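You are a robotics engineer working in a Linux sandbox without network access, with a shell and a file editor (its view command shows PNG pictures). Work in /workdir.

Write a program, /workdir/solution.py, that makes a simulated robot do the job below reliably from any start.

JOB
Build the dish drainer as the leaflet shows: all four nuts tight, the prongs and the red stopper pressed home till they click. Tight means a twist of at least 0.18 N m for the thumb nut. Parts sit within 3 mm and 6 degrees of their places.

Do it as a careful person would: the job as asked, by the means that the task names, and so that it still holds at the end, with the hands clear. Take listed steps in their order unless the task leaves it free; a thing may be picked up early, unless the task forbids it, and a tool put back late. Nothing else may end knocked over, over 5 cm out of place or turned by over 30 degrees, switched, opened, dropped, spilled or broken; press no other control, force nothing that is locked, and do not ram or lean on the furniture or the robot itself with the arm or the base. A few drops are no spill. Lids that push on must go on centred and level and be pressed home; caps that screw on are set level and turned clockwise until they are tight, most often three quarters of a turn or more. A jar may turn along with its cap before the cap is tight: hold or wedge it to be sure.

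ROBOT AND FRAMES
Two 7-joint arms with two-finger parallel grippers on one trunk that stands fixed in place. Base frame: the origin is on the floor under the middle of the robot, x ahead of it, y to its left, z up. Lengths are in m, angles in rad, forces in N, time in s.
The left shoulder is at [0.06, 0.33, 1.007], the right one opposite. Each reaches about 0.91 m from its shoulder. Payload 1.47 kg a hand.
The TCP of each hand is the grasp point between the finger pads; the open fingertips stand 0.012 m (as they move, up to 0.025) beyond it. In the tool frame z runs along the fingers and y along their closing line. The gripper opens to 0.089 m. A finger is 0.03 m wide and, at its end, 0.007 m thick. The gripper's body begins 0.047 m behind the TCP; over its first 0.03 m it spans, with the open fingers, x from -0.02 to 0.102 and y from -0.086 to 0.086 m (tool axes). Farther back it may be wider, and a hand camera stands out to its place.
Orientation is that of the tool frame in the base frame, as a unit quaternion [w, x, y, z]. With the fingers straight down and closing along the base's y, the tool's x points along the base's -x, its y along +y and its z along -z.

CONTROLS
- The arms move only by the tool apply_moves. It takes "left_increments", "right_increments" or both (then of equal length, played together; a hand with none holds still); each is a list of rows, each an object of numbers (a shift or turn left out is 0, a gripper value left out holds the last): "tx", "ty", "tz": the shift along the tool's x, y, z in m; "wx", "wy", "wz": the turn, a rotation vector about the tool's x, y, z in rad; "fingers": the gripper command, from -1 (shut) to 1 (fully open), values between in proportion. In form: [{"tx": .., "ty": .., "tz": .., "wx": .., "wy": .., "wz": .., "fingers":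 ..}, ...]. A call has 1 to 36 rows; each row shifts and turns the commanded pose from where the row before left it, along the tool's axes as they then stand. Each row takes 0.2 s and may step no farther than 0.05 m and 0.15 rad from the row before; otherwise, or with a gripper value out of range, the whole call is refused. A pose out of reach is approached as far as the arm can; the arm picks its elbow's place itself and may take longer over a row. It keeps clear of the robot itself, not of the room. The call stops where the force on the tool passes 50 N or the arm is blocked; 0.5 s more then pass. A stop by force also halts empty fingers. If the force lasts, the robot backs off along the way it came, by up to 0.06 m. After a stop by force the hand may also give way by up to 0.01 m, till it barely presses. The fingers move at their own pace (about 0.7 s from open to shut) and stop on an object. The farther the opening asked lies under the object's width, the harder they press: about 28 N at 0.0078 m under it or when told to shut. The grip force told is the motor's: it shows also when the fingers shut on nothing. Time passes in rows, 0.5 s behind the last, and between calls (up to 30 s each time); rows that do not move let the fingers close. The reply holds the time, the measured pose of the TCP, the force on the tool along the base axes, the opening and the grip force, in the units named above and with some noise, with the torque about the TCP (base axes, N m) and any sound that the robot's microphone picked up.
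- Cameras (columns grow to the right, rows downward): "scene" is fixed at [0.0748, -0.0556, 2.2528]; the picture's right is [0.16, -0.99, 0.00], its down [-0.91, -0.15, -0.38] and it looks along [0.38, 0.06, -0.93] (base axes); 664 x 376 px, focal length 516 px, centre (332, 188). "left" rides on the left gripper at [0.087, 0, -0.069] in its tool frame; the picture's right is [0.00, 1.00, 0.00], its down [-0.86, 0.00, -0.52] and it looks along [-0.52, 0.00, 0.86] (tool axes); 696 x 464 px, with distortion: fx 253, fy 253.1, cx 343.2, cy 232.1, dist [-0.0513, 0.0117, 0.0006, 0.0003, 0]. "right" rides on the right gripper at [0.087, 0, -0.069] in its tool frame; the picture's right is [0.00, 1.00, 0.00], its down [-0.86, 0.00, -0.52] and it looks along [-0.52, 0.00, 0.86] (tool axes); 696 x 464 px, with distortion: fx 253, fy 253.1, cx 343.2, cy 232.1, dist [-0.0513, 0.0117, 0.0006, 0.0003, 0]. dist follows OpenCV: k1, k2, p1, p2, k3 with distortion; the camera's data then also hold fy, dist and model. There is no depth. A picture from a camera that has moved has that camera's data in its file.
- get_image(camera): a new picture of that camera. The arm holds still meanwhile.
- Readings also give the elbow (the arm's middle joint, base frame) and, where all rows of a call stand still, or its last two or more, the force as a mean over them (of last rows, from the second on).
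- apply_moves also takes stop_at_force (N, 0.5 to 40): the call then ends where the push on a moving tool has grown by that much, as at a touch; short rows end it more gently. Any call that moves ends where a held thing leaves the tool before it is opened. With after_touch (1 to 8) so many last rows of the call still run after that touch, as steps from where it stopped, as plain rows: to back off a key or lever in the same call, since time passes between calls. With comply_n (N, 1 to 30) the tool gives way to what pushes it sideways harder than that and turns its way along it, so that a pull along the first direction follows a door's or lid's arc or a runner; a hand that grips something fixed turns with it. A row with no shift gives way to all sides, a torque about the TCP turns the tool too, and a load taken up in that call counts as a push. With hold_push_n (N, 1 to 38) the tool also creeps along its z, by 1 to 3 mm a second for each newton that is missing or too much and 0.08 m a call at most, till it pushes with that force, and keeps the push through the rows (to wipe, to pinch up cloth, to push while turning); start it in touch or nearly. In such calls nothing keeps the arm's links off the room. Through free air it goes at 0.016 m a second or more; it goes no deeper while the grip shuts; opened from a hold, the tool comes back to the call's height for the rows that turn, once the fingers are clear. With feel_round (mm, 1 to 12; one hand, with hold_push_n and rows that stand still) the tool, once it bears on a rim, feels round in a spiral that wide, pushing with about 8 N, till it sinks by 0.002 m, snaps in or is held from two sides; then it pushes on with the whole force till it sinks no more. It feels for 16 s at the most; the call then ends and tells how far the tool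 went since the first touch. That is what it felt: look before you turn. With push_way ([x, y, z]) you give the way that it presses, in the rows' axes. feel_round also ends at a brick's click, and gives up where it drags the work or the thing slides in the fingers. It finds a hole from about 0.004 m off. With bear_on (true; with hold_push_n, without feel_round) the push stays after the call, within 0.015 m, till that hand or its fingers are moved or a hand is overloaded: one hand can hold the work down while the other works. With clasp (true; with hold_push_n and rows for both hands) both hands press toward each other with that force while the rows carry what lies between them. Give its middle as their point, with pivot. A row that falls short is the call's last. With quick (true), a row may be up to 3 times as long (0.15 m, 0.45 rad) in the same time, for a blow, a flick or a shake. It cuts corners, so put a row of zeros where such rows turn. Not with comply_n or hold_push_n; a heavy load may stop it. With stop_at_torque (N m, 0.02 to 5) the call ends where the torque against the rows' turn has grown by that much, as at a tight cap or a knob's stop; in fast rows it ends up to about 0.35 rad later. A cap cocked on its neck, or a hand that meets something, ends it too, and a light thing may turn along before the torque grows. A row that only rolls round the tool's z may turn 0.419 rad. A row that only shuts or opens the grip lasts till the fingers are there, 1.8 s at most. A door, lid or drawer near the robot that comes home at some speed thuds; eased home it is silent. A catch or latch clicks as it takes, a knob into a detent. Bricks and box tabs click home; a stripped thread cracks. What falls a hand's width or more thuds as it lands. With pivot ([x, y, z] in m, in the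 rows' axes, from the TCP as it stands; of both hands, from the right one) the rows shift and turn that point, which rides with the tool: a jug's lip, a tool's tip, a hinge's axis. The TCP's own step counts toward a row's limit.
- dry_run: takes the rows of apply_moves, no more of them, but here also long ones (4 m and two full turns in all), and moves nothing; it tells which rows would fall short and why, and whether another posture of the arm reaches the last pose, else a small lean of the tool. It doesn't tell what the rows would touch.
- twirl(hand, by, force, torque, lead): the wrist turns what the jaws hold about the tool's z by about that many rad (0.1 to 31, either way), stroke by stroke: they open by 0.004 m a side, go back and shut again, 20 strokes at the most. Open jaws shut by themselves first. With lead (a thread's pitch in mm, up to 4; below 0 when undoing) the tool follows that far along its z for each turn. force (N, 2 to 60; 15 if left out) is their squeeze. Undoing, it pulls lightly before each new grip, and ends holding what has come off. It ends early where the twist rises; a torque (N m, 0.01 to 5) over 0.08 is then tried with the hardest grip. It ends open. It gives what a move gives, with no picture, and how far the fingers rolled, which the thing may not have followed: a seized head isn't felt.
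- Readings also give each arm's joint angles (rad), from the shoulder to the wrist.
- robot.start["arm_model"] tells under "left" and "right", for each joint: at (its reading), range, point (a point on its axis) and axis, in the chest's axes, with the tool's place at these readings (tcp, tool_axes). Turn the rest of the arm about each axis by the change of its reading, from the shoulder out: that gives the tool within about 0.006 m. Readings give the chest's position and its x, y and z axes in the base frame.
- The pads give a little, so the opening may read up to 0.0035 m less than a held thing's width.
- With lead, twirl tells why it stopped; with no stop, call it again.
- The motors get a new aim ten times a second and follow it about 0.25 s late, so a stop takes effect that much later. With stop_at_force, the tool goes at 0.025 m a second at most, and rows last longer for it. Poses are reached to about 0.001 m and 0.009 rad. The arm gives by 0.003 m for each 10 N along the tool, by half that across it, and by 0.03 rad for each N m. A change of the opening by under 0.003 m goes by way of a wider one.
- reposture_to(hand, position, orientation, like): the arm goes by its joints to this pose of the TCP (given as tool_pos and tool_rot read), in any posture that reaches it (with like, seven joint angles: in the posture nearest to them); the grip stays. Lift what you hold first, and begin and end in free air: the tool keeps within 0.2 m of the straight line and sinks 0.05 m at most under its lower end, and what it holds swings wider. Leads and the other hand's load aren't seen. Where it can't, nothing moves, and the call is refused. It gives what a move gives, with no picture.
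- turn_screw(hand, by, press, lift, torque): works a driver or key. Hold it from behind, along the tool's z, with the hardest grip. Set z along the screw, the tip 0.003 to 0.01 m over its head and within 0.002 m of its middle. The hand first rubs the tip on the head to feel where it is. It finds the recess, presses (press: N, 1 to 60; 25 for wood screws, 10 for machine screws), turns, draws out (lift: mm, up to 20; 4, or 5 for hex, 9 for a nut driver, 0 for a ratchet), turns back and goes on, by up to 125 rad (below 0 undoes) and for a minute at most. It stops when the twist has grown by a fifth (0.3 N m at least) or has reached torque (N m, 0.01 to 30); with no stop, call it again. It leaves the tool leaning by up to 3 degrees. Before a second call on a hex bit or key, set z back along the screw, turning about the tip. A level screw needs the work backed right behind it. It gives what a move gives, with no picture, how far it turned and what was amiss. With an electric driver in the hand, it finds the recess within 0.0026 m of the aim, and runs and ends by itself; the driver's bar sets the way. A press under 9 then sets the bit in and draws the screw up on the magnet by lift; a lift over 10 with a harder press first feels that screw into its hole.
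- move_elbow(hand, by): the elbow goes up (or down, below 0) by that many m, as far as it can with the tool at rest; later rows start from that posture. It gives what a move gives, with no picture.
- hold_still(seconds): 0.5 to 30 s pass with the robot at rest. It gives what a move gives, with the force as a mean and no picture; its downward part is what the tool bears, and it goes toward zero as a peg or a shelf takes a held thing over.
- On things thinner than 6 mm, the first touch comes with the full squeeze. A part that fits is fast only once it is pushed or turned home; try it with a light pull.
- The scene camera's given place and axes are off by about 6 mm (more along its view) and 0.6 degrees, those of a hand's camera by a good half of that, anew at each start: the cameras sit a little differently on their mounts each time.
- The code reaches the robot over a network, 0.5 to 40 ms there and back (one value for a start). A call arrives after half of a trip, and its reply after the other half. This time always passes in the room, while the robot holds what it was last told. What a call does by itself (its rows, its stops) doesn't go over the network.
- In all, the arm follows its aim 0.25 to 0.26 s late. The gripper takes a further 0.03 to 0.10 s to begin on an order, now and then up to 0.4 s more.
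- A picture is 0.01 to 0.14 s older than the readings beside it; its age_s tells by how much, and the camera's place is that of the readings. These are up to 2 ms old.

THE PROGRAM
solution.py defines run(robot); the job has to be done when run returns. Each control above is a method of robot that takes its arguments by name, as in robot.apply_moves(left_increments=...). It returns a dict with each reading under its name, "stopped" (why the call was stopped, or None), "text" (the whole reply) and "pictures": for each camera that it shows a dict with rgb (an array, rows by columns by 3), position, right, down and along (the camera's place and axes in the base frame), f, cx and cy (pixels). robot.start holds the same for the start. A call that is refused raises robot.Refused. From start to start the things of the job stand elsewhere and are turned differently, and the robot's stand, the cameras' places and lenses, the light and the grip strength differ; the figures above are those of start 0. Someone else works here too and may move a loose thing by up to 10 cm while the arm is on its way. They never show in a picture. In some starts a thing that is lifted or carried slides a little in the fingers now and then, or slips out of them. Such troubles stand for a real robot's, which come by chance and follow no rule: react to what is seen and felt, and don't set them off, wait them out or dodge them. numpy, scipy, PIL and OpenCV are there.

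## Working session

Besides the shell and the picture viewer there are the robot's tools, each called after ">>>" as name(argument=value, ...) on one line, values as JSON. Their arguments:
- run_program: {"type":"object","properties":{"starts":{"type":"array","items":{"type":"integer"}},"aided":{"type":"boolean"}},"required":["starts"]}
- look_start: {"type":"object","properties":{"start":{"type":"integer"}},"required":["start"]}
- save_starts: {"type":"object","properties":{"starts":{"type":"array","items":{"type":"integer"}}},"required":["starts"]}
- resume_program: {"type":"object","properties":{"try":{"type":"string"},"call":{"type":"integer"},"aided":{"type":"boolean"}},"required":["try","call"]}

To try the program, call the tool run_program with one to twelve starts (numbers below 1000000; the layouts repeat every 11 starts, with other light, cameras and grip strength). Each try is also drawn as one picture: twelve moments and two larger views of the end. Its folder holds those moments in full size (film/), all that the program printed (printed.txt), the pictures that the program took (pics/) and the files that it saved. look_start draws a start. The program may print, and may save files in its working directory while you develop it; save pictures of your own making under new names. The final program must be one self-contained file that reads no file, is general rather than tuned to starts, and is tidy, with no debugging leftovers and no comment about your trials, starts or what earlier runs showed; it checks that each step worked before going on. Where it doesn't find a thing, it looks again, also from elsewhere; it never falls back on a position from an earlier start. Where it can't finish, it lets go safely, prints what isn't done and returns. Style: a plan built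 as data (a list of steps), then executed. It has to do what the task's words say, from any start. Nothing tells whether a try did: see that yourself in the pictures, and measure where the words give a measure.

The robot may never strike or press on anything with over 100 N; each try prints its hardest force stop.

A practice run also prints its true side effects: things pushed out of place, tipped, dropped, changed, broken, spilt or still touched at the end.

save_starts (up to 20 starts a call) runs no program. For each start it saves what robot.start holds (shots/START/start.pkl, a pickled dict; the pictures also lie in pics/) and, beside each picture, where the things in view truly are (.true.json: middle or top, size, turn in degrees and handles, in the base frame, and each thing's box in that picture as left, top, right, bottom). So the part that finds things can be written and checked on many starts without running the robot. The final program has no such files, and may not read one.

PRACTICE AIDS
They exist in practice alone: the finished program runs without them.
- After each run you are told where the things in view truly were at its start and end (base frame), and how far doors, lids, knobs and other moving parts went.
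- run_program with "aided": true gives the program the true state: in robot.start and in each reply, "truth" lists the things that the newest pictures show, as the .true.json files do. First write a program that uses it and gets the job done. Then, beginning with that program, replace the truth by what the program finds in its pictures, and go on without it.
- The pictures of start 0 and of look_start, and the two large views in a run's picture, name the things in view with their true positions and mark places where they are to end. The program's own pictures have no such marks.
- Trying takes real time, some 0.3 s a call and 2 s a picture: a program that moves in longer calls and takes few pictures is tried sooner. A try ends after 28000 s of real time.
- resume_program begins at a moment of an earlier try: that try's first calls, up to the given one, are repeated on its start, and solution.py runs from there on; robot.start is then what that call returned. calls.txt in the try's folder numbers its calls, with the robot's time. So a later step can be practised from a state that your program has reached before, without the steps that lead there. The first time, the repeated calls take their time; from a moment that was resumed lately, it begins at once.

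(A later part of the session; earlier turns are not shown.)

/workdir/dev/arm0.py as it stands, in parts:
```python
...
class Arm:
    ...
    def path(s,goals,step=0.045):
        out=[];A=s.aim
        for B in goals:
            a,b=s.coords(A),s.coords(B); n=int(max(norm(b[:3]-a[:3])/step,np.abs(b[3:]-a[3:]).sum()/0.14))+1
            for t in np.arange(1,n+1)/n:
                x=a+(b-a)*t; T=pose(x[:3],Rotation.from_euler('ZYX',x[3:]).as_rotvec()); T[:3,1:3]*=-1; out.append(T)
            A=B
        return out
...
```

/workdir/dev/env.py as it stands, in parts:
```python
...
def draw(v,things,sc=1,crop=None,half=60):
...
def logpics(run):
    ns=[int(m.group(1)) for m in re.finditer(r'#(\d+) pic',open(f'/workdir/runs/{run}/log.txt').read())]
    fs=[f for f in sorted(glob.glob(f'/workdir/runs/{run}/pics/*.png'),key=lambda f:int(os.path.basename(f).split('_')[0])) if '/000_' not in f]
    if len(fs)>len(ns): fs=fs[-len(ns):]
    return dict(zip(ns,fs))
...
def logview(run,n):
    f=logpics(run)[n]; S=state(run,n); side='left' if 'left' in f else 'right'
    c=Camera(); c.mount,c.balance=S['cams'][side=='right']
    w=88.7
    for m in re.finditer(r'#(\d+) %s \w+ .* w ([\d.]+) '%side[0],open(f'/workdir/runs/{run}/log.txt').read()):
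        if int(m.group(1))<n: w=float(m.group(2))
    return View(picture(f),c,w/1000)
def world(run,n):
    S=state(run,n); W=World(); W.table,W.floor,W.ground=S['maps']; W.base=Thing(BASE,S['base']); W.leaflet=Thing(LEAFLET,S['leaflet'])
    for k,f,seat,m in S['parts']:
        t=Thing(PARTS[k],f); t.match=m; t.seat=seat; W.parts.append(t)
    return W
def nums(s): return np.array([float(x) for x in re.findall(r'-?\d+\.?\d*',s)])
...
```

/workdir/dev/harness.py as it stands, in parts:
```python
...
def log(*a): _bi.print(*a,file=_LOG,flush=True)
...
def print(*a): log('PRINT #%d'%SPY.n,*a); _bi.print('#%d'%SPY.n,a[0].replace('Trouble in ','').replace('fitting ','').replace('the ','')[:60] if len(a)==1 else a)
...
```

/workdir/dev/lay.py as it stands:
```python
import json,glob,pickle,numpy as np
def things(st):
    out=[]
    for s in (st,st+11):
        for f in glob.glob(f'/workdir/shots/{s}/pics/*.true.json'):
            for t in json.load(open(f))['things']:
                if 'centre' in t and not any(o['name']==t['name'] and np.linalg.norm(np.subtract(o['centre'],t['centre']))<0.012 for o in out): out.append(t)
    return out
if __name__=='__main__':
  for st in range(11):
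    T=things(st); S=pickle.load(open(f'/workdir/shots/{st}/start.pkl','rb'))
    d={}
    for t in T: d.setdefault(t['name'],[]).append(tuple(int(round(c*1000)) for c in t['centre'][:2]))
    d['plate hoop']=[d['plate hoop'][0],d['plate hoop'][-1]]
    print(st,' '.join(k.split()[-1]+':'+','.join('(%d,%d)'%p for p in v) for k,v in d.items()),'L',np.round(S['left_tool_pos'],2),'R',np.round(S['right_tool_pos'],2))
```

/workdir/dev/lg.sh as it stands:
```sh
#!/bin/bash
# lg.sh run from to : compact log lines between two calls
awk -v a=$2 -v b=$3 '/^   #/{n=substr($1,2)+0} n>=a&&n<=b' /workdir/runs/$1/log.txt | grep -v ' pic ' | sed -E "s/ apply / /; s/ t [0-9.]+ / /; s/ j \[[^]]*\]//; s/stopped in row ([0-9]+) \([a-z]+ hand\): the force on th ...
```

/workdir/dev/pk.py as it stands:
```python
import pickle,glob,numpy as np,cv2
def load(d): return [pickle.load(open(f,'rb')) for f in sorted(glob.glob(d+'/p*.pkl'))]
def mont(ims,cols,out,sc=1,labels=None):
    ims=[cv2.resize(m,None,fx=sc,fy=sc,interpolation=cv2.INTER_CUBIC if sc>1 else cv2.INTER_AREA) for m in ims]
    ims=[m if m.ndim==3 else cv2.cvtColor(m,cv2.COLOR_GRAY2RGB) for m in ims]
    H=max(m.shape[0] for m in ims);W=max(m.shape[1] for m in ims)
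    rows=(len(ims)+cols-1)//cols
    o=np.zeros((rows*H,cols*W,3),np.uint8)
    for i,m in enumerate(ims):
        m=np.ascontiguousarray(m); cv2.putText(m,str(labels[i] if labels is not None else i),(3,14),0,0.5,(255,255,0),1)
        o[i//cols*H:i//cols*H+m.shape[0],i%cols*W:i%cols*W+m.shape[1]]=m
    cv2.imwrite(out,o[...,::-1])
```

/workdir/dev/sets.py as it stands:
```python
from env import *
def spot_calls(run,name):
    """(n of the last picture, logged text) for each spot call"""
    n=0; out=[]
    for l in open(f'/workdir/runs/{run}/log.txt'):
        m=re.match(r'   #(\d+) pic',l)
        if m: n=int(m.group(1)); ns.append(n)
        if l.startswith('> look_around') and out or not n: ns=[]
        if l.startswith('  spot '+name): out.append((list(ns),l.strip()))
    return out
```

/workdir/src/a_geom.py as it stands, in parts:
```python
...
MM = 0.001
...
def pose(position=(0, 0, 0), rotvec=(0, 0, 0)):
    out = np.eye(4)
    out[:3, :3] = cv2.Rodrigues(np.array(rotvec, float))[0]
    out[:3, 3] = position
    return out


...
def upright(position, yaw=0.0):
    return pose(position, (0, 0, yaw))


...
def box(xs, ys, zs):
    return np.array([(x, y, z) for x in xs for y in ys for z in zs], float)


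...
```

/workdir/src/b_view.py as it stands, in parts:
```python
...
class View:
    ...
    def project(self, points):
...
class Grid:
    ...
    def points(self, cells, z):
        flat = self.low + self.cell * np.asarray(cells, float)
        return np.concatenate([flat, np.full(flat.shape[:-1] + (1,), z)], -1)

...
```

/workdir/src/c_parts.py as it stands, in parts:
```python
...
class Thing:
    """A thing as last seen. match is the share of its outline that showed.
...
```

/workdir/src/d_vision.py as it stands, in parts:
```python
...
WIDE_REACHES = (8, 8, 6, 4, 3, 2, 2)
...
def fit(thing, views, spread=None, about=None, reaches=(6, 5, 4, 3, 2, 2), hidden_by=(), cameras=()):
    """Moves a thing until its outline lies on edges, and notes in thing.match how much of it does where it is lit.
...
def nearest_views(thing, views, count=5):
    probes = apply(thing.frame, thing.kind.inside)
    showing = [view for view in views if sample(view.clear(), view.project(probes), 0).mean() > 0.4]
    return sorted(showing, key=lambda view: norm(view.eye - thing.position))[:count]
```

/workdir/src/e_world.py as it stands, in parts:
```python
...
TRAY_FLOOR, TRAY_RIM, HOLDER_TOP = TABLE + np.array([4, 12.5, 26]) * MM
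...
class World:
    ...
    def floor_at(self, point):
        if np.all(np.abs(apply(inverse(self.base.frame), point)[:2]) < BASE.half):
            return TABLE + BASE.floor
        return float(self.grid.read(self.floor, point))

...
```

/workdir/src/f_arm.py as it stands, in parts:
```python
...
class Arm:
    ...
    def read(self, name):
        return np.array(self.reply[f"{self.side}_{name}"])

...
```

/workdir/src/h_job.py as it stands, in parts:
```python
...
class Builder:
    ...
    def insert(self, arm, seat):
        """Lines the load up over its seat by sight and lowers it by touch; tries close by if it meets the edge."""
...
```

```bash
cd /workdir && F='spot|PRINT|pick_up|SLIDE|inhand|SEEN|STOP|thud'; echo 176; dev/lg.sh 018_start176 88 262 210 | grep -E "$F" | sed -E "s/\('hoop', [^)]*\),? ?//g" | cut -c1-165; grep "#90 " runs/018_start176/log.txt | head -1 | cut -c100-400; echo 180;  dev/lg.sh 018_start180 515 583 210 | grep -E "$F" | sed -E "s/\('hoop', [^)]*\),? ?//g" | cut -c1-170; echo 177; dev/lg.sh 018_start177 92 101 130; echo 181; dev/lg.sh 018_start181 74 82 130
```

```text
176
 #89 l 5 [586.1 137.2 894.9] F [-0.7, -0.3, 1.1] Tz -0.01 w 0.0 19.8 {'heard': 'thud'}
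 #90 l 7 [585.5 135.5 894.8] F [-0.8, -1.3, -0.2] Tz 0.02 w 0.0 20.6 STOP r1 the held thing left the tool
PRINT #90 Trouble in fitting rail 1 of 2: the left arm fell short: r1 the held thing left the tool
 spot rail [595.7 250.1 744. ] T0 s0.65 m0.96
 SEEN []
> pick_up ('rail', 'left', array([595.7, 250.1, 744. ]), 'cost 1.4 lean 0.15')
 #133 l 11 [590.7 249.6 801.5] F [-0.4, -0.3, 0.1] Tz -0.04 w 0.0 22.4 {force': 3.5} STOP r11 the held thing left the tool
 inhand rail err(tool) [-0.2 -2.4 -0. ] tilt 0 est 0.0
PRINT #138 Trouble in fitting rail 1 of 2: the rail slipped out of the fingers
 spot rail
 SEEN []
 spot rail [595.3 251.3 744. ] T0 s0.48 m0.99
> pick_up ('rail', 'left', array([595.3, 251.3, 744. ]), 'cost 1.4 lean 0.15')
 inhand rail err(tool) [-0.6 -0.1 0.3] tilt 0 est 0.2
 inhand rail err(tool) [-0.8 -0.8 0.3] tilt 0 est 0.3
 #230 l 21 [ 579.8 -111.2 818.4] F [0.6, 1.0, -1.0] Tz -0.03 w 22.0 27.5 {force': 4} STOP r6 
 #231 l 5 [ 580. -111.1 819.7] F [0.4, -1.0, -0.1] Tz -0.05 w 22.0 27.5 {force': 3.5} STOP r2 
 #232 l 4 [ 579.8 -111. 822.2] F [-1.2, -0.4, -0.3] Tz -0.04 w 22.0 28.0 {force': 3.5} STOP r3 
PRINT #232 Trouble in fitting rail 1 of 2: the rail wouldn't go into its place
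 #241 l 14 [592.4 251.5 775.5] F [-0.3, 0.2, 0.1] Tz 0.04 w 22.0 27.7 {force': 4} STOP r12 
 SEEN []
> pick_up ('rail', 'left', array([596.1, 251. , 744. ]), 'cost 1.4 lean 0.15')
 inhand rail err(tool) [-0.9 -1. -0.2] tilt 0 est 0.5
 inhand rail err(tool) [-1.1 -1.2 0.2] tilt 0 est 0.5
 #261 l 21 [ 579.9 -111.5 814.1] F [-0.9, 0.4, -0.2] Tz 0.05 w 22.0 27.6 {force': 4} STOP r9 
0.1  0.4]  STOP stopped in row 1 (left hand): the held thing left the tool; the commanded pose is now the measured one 
180
 #526 l 7 [649.9 289.6 894.4] F [-0.1, -0.8, 0.1] Tz 0.06 w 0.0 18.8 STOP r1 the held thing left the tool
PRINT #526 Trouble in fitting nut 4 of 4: the left arm fell short: r1 the held thing left the tool
 spot nut [677.5 276.5 739.2] T2 s0.94 m0.71
 SEEN [(' nut', [0.678, 0.276, 0.752], 180)]
 spot nut [677.4 276.8 738.8] T1 s0.95 m0.74
PRINT #581 Trouble in fitting nut 4 of 4: no hand can bring a nut to its place
PRINT #581 Trouble in fitting nut 4 of 4: no hand can bring a nut to its place
PRINT #581 Trouble in fitting nut 4 of 4: no hand can bring a nut to its place
PRINT #581 Trouble in fitting nut 4 of 4: no hand can bring a nut to its place
PRINT #581 Trouble in fitting nut 4 of 4: no hand can bring a nut to its place
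PRINT #581 Trouble in fitting nut 4 of 4: no hand can bring a nut to its place
PRINT #581 Trouble in fitting nut 4 of 4: no hand can bring a nut to its place
PRINT #583 Not done: fitting nut 4 of 4, tightening nut 4 of 4, fitting hoop 1 of 6, fitting hoop 2 of 6, fitting hoop 3 of 6, fitting hoop 4 of 6, fitting hoop 5 of 6, f
177
 #92 l 7 [577.8 -10.4 889.9] F [-0.8, 1.1, -0.1] Tz 0.0 w 21.7 0.1 
 fit check_base base m0.93 [ 0.8 0.4 0. 0. 0. -1.5] [699.9 -97.4 740. ]
 #94 l 10 [578.6 -10.2 796.3] F [0.0, 0.0, 0.0] Tz -0.03 w 21.7 0.0 {force': 8} 
 #95 l 6 [580.2 -9.3 776.4] F [0.5, 0.7, 0.1] Tz 0.04 w 21.7 0.0 {force': 5} 
 #96 l 1 [579.6 -9.1 776.3] F [-2.0, 0.8, 0.7] Tz 0.06 w 4.2 22.9 
 #97 l 17 [502.8 -7. 776.6] F [5.4, 0.0, 1.1] Tz 0.55 w 4.2 22.4 {force': 15} 
 #98 l 1 [502.6 -7.1 776.7] F [-0.7, 0.0, 0.0] Tz 0.0 w 22.0 0.0 
 #99 l 4 [496.4 -8. 891. ] F [0.5, -0.1, 0.3] Tz -0.01 w 22.0 0.0 
 fit check_base base m0.95 [ 2.4 3.2 0. 0. 0. 30.2] [625.2 -91.8 740. ]
PRINT #100 Trouble in bringing the base within reach: the base didn't follow the hand
> recover
> pick_up ('rail', 'right', array([645.5, 150.2, 744. ]), 'cost 3.4 lean 0.30')
 #101 l 3 [479.1 46.6 912.8] F [-0.2, 1.1, 0.0] Tz 0.03 w 22.0 0.0 
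181
 #74 l 1 [544.8 299.5 788.3] F [-0.2, 0.0, 0.4] Tz -0.01 w 42.4 0.1 
 #75 l 5 [544.9 299. 772.1] F [0.4, 0.8, 0.8] Tz -0.03 w 42.4 0.0 {force': 5} 
 #76 l 1 [544.9 298.9 772. ] F [-0.3, 0.9, -0.1] Tz 0.01 w 21.9 27.3 
 #77 l 11 [545.1 299.2 801.5] F [-0.3, 0.3, -1.6] Tz 0.0 w 21.9 27.8 {force': 3.5} 
> insert
 #78 l 4 [546.1 299. 892.4] F [-0.5, -0.1, 0.5] Tz 0.01 w 0.0 22.7 STOP r4 the held thing left the tool
 #79 l 6 [589.5 208. 892.5] F [0.8, 0.2, 0.0] Tz -0.02 w 0.0 22.8 
 #80 l 7 [642.5 98.3 892.8] F [-0.6, 0.1, 0.5] Tz 0.03 w 0.0 23.2 
 inhand rail err(tool) [-1.6 -2.2 -0. ] tilt 0 est 0.0
PRINT #81 Trouble in fitting rail 1 of 2: the rail slipped out of the fingers
> recover
 #82 l 1 [641.8 99.3 892.7] F [-0.2, -0.7, -0.4] Tz -0.01 w 32.0 0.0 
> look_around
```

```bash
cd /workdir && cat > tmp/v1.py <<'E'
import sys; sys.path.insert(0,'/workdir/dev')
from sets import *
ims=[]
def near(run,n): return min(logpics(run),key=lambda k:abs(k-n))
for run,n in (('018_start178',305),('018_start178',307),('018_start176',238),('018_start176',258),('018_start180',570),('018_start180',577)):
    v=logview(run,near(run,n)); m=draw(v,[],1)
    if '178' in run:
        W=world(run,n); c=np.argwhere(abs(W.ground-TRAY_RIM)<1e-4)[::3,::-1]; 
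        for a,b in v.project(W.grid.points(c,TRAY_RIM)):
            if 0<a<695 and 0<b<463: m[int(b),int(a)]=(255,0,255)
    ims.append(m)
mont(ims,3,'tmp/a.png',0.9)
E
python tmp/v1.py
```

```text
(no output)
```

View /workdir/tmp/a.png

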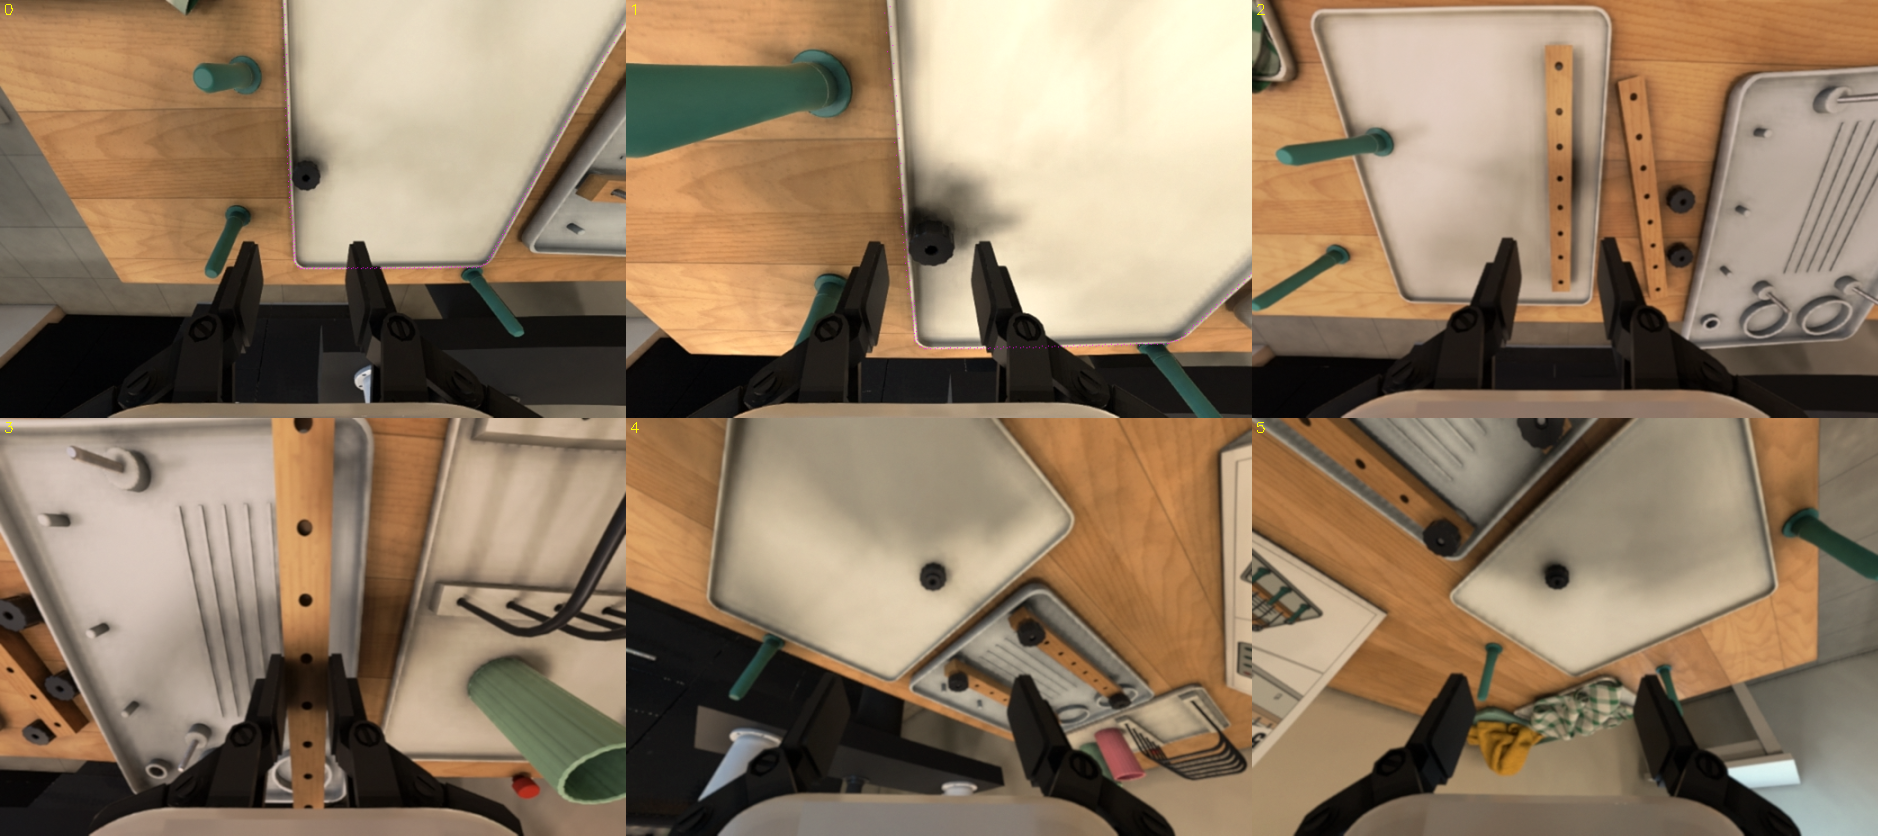

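```bash
cd /workdir && grep -c "left the tool" runs/01[4-8]*/log.txt | grep -v ":0"; python - <<'E'
import glob,re,collections,numpy as np
D=collections.defaultdict(list)
for f in glob.glob('/workdir/runs/01[4-8]*/log.txt'):
    k=None
    for l in open(f):
        m=re.match(r"> pick_up \('([a-z ]+)'",l)
        if m: k=m.group(1)
        m=re.search(r"apply 11 .* F \[(.*?)\] Tz \S+ w ([\d.]+) .*3\.5\}",l)
        if m and k: D[k].append((float(m.group(2)),*eval(m.group(1)))); k=None
for k,v in D.items():
    v=np.array(v); print(k,len(v),'w',np.sort(v[:,0])[[0,1,2,-3,-2,-1]],'Fz',v[:,3].mean().round(2),v[:,3].std().round(2),np.sort(v[:,3])[:3])
E
cat > tmp/v1.py <<'E'
import sys; sys.path.insert(0,'/workdir/dev')
from sets import *
for run,k in [('018_start180',NUT),('018_start178',NUT)]+[('017_start%d'%s,NUT) for s in (155,157,161,162,163,164)]+[('017_start%d'%s,STOPPER) for s in (158,159,163)]:
    o=[]
    for ns,l in spot_calls(run,k.name)[1:][-4:]:
        if '[' not in l: continue
        vs=[logview(run,n) for n in ns]; p=nums(l)[:3]*MM; p[2]=world(run,ns[-1]).floor_at(p)
        a=Thing(k,upright(p)); vs=nearest_views(a,vs); fit(a,vs,reaches=WIDE_REACHES); b=fit(Thing(k,upright(p)@pose((0,0,.016),(np.pi,0,0))),vs,reaches=WIDE_REACHES)
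        o.append('%d:%.2f/%.2f'%(ns[-1],a.match,b.match))
    print(run,k.name,*o)
run='014_start132'; print(spot_calls(run,'rail')[2:5])
E
python tmp/v1.py; grep -n -E "PRINT|pick_up|left the tool" runs/014_start132/log.txt | head -6 | cut -c1-150; python - <<'E'
import sys; sys.path.insert(0,'/workdir/dev')
from env import *
W=world('018_start186',100); print(W.grid.read(W.ground,box(np.arange(.40,.46,.004),[.308],[0]))*1000)
E
```

```text
runs/014_start132/log.txt:2
runs/016_start143/log.txt:13
runs/017_start158/log.txt:1
runs/017_start163/log.txt:2
runs/018_start176/log.txt:3
runs/018_start180/log.txt:2
runs/018_start181/log.txt:1
rail 57 w [ 0.   0.  21.7 22.3 22.3 22.3] Fz -0.6 0.48 [-1.7 -1.6 -1.6]
nut 103 w [24.5 24.6 24.6 27.2 27.4 28.2] Fz -0.17 0.49 [-2.3 -1.1 -1. ]
hoop 63 w [4.5 4.5 4.6 5.  5.  5. ] Fz -0.19 0.49 [-1.3 -1.3 -1.1]
pink cup 5 w [53.1 53.8 53.9 53.9 54.1 54.2] Fz -0.16 0.37 [-0.6 -0.5 -0.2]
prong 8 w [15.5 15.5 15.5 15.7 15.7 15.7] Fz -0.25 0.42 [-0.9 -0.6 -0.5]
stopper 13 w [23.5 23.7 23.7 24.2 24.4 24.4] Fz -0.19 0.53 [-1.1 -0.7 -0.6]
green cup 6 w [53.1 53.5 53.9 53.9 54.  54.1] Fz -0.17 0.25 [-0.5 -0.3 -0.3]
018_start180 nut 206:0.78/0.40 427:0.77/0.42 558:0.34/0.87 581:0.34/0.91
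018_start178 nut 346:0.70/0.53 370:0.80/0.43 447:0.78/0.54 469:0.45/0.39
017_start155 nut 375:0.78/0.40 513:0.64/0.60 532:0.74/0.49
017_start157 nut 310:0.73/0.45 352:0.78/0.38 394:0.81/0.35 426:0.81/0.38
017_start161 nut 733:0.79/0.46 748:0.78/0.48 782:0.80/0.48 797:0.81/0.43
017_start162 nut 134:0.73/0.52 240:0.89/0.41 444:0.70/0.33 464:0.76/0.38
017_start163 nut 235:0.78/0.45 253:0.81/0.36 356:0.81/0.37 569:0.76/0.36
017_start164 nut 699:0.76/0.43 737:0.76/0.47 774:0.77/0.39 793:0.78/0.46
017_start158 stopper 1026:0.71/0.30 1070:0.46/0.58 1194:0.46/0.56 1239:0.41/0.55
017_start159 stopper 763:0.79/0.35
017_start163 stopper 1319:0.41/0.75 1540:0.41/0.74 1653:0.41/0.75 1772:0.40/0.75
[([4, 6, 8, 10, 13, 15, 17, 19, 21, 23, 25, 27, 30, 32, 34, 36, 38, 45, 47], 'spot rail [594.7 305.7 744. ] s0.75 m0.98 [594.7 250.5 744. ] s0.56 m0.99'), ([56, 58, 60, 62], 'spot rail [594.6 250.3 744. ] s0.69 m0.96'), ([64, 67, 69, 71], 'spot rail [594.6 250.8 744. ] s0.67 m0.98')]
72:> pick_up ('rail', 'left', array([594.9, 306. , 744. ]), 'cost 0.6 lean 0.00')
86:   #54 l apply 14 t 108.4 [591.9 219.1 893.1] F [-0.4, -2.3, -0.2] Tz -0.03 w 0.1 20.7 j [ 0.   0.2 -0.1  0.3]  STOP stopped in row 7 (left hand): 
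87:PRINT #54 fitting rail 1 of 2: the left arm fell short: stopped in row 7 (left hand): the held thing left the tool; the commanded pose is now the m
115:> pick_up ('rail', 'left', array([594.6, 250.8, 744. ]), 'cost 1.3 lean 0.00')
126:PRINT #77 fitting rail 1 of 2: the fingers met something beside the rail
130:> pick_up ('rail', 'left', array([594.3, 250.7, 744. ]), 'cost 3.3 lean 0.00')
[740.  740.  740.  740.  740.  740.  740.  740.  740.  740.  740.  752.5 740.  744.  744. ]
```

```bash
cd /workdir; ls; ls runs | tail -20; wc -l src/*.py; cp -r src bak/c7; cat src/a_geom.py src/b_view.py
```

```text
__pycache__
bak
build.sh
dev
pics
runs
shots
solution.py
src
start0
tmp
017_start158
017_start159
017_start160
017_start161
017_start162
017_start163
017_start164
017_start165
018_start176
018_start177
018_start178
018_start179
018_start180
018_start181
018_start182
018_start183
018_start184
018_start185
018_start186
018_start187
  119 src/a_geom.py
  148 src/b_view.py
  309 src/c_parts.py
  151 src/d_vision.py
  177 src/e_world.py
  174 src/f_arm.py
  172 src/g_plan.py
  521 src/h_job.py
 1771 total
"""Builds the dish drainer in the leaflet's order: rails, nuts, hoops, stopper, cups, prongs."""
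from collections import Counter, namedtuple
from contextlib import suppress
from functools import lru_cache
from itertools import product

import cv2
import numpy as np
from scipy.ndimage import map_coordinates
from scipy.spatial.transform import Rotation

# ---------------------------------------------------------------------------- geometry
# A pose is a 4 x 4 matrix. Lengths are in m and angles in rad.

MM = 0.001
UP = np.array([0.0, 0.0, 1.0])
TABLE = 0.74


def pose(position=(0, 0, 0), rotvec=(0, 0, 0)):
    out = np.eye(4)
    out[:3, :3] = cv2.Rodrigues(np.array(rotvec, float))[0]
    out[:3, 3] = position
    return out


def shift(x=0.0, y=0.0, z=0.0):
    return pose((x, y, z))


def upright(position, yaw=0.0):
    return pose(position, (0, 0, yaw))


def spin(yaw):
    return pose(rotvec=(0, 0, yaw))


def inverse(frame):
    return np.linalg.inv(frame)


def apply(frame, points):
    return np.asarray(points, float) @ frame[:3, :3].T + frame[:3, 3]


def rotvec_of(frame):
    return Rotation.from_matrix(frame[:3, :3]).as_rotvec()


def yaw_of(frame):
    return np.arctan2(frame[1, 0], frame[0, 0])


def tilt_of(frame):
    return np.arccos(np.clip(frame[2, 2], -1, 1))


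def wrap(angle):
    return (angle + np.pi) % (2 * np.pi) - np.pi


def norm(vectors):
    return np.linalg.norm(vectors, axis=-1)


def unit(vectors):
    return vectors / np.maximum(norm(vectors), 1e-12)[..., None]


def circle(count):
    angles = np.linspace(0, 2 * np.pi, count, endpoint=False)
    return np.c_[np.cos(angles), np.sin(angles), np.zeros(count)]


def box(xs, ys, zs):
    return np.array([(x, y, z) for x in xs for y in ys for z in zs], float)


def nudged(frame, step):
    """The pose shifted by step[:3] and turned about its own origin by step[3:], along the base axes."""
    out = pose(rotvec=step[3:6]) @ frame
    out[:3, 3] = frame[:3, 3] + step[:3]
    return out


def difference(goal, start):
    """The step that nudged() needs to take start to goal."""
    return np.r_[goal[:3, 3] - start[:3, 3], rotvec_of(goal @ inverse(start))]


def tool_pose(position, yaw, lean=0.0):
    """Fingers down with the camera on the side yaw; lean swings the fingertips toward that side."""
    return upright(position, yaw) @ pose(rotvec=(0, -lean, 0)) @ pose(rotvec=(np.pi, 0, 0))


# ---------------------------------------------------------------------------- the gripper's shape

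FULLY_OPEN = 88.7 * MM
FINGER_HALF_WIDTH = 15.5 * MM


def fingertip(opening):
    """How far the fingertips stand beyond the TCP: they swing on links 55 mm long."""
    return np.sqrt(0.055 ** 2 - (opening / 2 - 0.0089) ** 2) - 0.0297


def finger_blocks(opening):
    """The corners of the fingers and of their links, in tool axes."""
    inner, tip, wide = opening / 2, fingertip(opening), (-FINGER_HALF_WIDTH, FINGER_HALF_WIDTH)
    end = box(wide, (inner, inner + 0.007), [tip])
    neck = box(wide, (inner, inner + 0.015), [tip - 0.008])
    root = box(wide, (inner, inner + 0.015), [tip - 0.037])
    knuckle = box(wide, (inner, inner + 0.036), [tip - 0.056])
    hinge = box(wide, (0.008, 0.075), [-0.06])
    faces = [end, neck, root, knuckle, hinge]
    return [np.vstack(pair) * [1, side, 1] for pair in zip(faces, faces[1:]) for side in (1, -1)]


# ---------------------------------------------------------------------------- pictures

CAMERA_IN_TOOL = np.array([[0, -0.8562, -0.5167, 0.0868],
                           [1, 0, 0, 0],
                           [0, -0.5167, 0.8562, -0.0693],
                           [0, 0, 0, 1]])
WOOD = np.array([150.0, 105.0, 65.0], np.float32)


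class Camera:
    """What is learnt about a hand camera: its offset from its stated place, and its colour balance."""

    def __init__(self):
        self.mount = np.eye(4)
        self.balance = np.ones(3, np.float32)


class View:
    """A picture from a hand camera."""

    def __init__(self, picture, camera, opening):
        self.raw = np.asarray(picture["rgb"])
        self.height, self.width = self.raw.shape[:2]
        axes = np.c_[picture["right"], picture["down"], picture["along"]]
        self.stated = pose(picture["position"], Rotation.from_matrix(axes).as_rotvec())
        self.lens = np.array([[picture["f"], 0, picture["cx"] - 0.5],
                              [0, picture.get("fy", picture["f"]), picture["cy"] - 0.5],
                              [0, 0, 1.0]])
        self.distortion = np.array(picture.get("dist", np.zeros(5)), float)
        self.camera, self.opening = camera, opening

    @property
    def rgb(self):
        return self.raw * self.camera.balance

    @property
    def frame(self):
        return self.stated @ self.camera.mount

    @property
    def eye(self):
        return self.frame[:3, 3]

    @property
    def tool(self):
        return self.stated @ inverse(CAMERA_IN_TOOL)

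    def project(self, points):
        local = apply(inverse(self.frame), points)
        depth = np.maximum(local[..., 2], 1e-3)
        x, y = local[..., 0] / depth, local[..., 1] / depth
        r2 = np.minimum(x * x + y * y, 5.0)
        k1, k2, p1, p2, k3 = self.distortion
        gain = 1 + r2 * (k1 + r2 * (k2 + r2 * k3)) + np.clip(2 * (p1 * y + p2 * x), -0.01, 0.01)
        return np.stack([(x * gain + p2 * r2) * self.lens[0, 0] + self.lens[0, 2],
                         (y * gain + p1 * r2) * self.lens[1, 1] + self.lens[1, 2]], -1)

    def clear(self, things=(), margin=4):
        """A mask of the pixels that neither the gripper nor any of these things cover."""
        mask = np.pad(np.ones((self.height - 4, self.width - 4), np.uint8), 2)
        mask[int(self.project(apply(self.tool, [0.033, 0, -0.047]))[1]):] = 0
        pieces = [apply(self.tool, block) for block in finger_blocks(self.opening)]
        for piece in pieces + [piece for thing in things for piece in thing.pieces]:
            if ((piece - self.eye) @ self.frame[:3, 2]).min() > 5 * MM:
                hull = cv2.convexHull(self.project(piece).round().astype(np.int32))
                cv2.fillConvexPoly(mask, hull, 0)
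                cv2.polylines(mask, [hull], True, 0, 2 * margin)
        return mask


class Grid:
    """Square cells over the table; a map on it has x along its columns and y along its rows."""

    def __init__(self, low, high, cell):
        self.low, self.cell = np.array(low[:2], float), cell
        self.size = 4 * np.ceil((np.array(high[:2]) - self.low) / (4 * cell)).astype(int)
        self.shape = tuple(self.size[::-1])

    def cells(self, points):
        return np.rint((np.asarray(points)[..., :2] - self.low) / self.cell).astype(np.int32)

    def points(self, cells, z):
        flat = self.low + self.cell * np.asarray(cells, float)
        return np.concatenate([flat, np.full(flat.shape[:-1] + (1,), z)], -1)

    def read(self, layer, points):
        cells = np.clip(self.cells(points), 0, self.size - 1)
        return layer[cells[..., 1], cells[..., 0]]

    def overhead(self, view, image, z):
        """The image laid flat on the plane at height z; it is zero where the view doesn't show that plane."""
        points = self.points(np.dstack(np.meshgrid(*(np.arange(1.5, count, 4) for count in self.size))), z)
        pixels = cv2.resize(view.project(points).astype(np.float32), None, fx=4, fy=4)
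        return cv2.remap(image, np.clip(pixels, -9, 9999), None, cv2.INTER_LINEAR)


def sample(image, pixels, order=1):
    return map_coordinates(image, [pixels[..., 1], pixels[..., 0]], order=order)


def hull_outline(view, pieces, spacing=2.5):
    """Points on the outline of a union of convex point sets, and their outward directions in the picture."""
    hulls = []
    for piece in pieces:
        pixels = view.project(piece)
        order = cv2.convexHull(pixels.astype(np.float32), returnPoints=False)[:, 0]
        along = np.roll(pixels[order], -1, 0) - pixels[order]
        hulls.append((piece[order], pixels[order], norm(along), unit(along)[:, ::-1] * [1, -1]))
    points, outward = [], []
    for index, (corners, _, lengths, normals) in enumerate(hulls):
        ends = np.cumsum(lengths)
        stations = np.linspace(0, ends[-1], int(np.clip(ends[-1] / spacing, 1, 200)), endpoint=False)
        side = np.searchsorted(ends, stations)
        rest = ((ends[side] - stations) / np.maximum(lengths[side], 1e-9))[:, None]
        spots = corners[side] * rest + np.roll(corners, -1, 0)[side] * (1 - rest)
        probes = view.project(spots) + 1.5 * normals[side]
        keep = np.ones(len(spots), bool)
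        for other, (_, pixels, _, others) in enumerate(hulls):
            if other != index:
                keep &= (probes @ others.T - (pixels * others).sum(1)).max(1) > 0
        points.append(spots[keep])
        outward.append(normals[side][keep])
    return np.vstack(points), np.vstack(outward)


def edge_outline(view, points, tangents, normals):
    """The same for given edges, each with its direction and its outward side in space."""
    pixels = view.project(points)
    across = unit(view.project(points + 1e-4 * tangents) - pixels)[:, ::-1] * [1, -1]
    side = np.sign(((view.project(points + 1e-4 * normals) - pixels) * across).sum(1))
    return points, across * side[:, None]


def find_edges(image, clear, pixels, outward, reach):
    """For each outline point: how far out (px) the image falls most steeply, how steeply, and whether it shows."""
    offsets = np.arange(-reach - 1.5, reach + 1.6, 0.5)
    probes = pixels[:, None] + offsets[:, None] * outward[:, None]
    profile, shown = sample(image, probes), sample(clear, probes, 0) > 0
    shown, offsets = shown[:, :-4] & shown[:, 4:], offsets[2:-2]
    fall = (profile[:, :-4] - profile[:, 4:]) * shown
    peak = (fall[:, 1:-1] >= fall[:, :-2]) & (fall[:, 1:-1] >= fall[:, 2:]) & shown[:, :-2] & shown[:, 2:]
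    best = 1 + np.argmax(fall[:, 1:-1] * peak * (1 - 0.5 * (offsets[1:-1] / reach) ** 2), 1)
    rows = np.arange(len(best))
    before, here, after = fall[rows, best - 1], fall[rows, best], fall[rows, best + 1]
    found = offsets[best] + 0.25 * np.clip((after - before) / np.maximum(2 * here - before - after, 1e-6), -1, 1)
    return found, np.where(peak[rows, best - 1], here, 0), shown[:, len(offsets) // 2]
```

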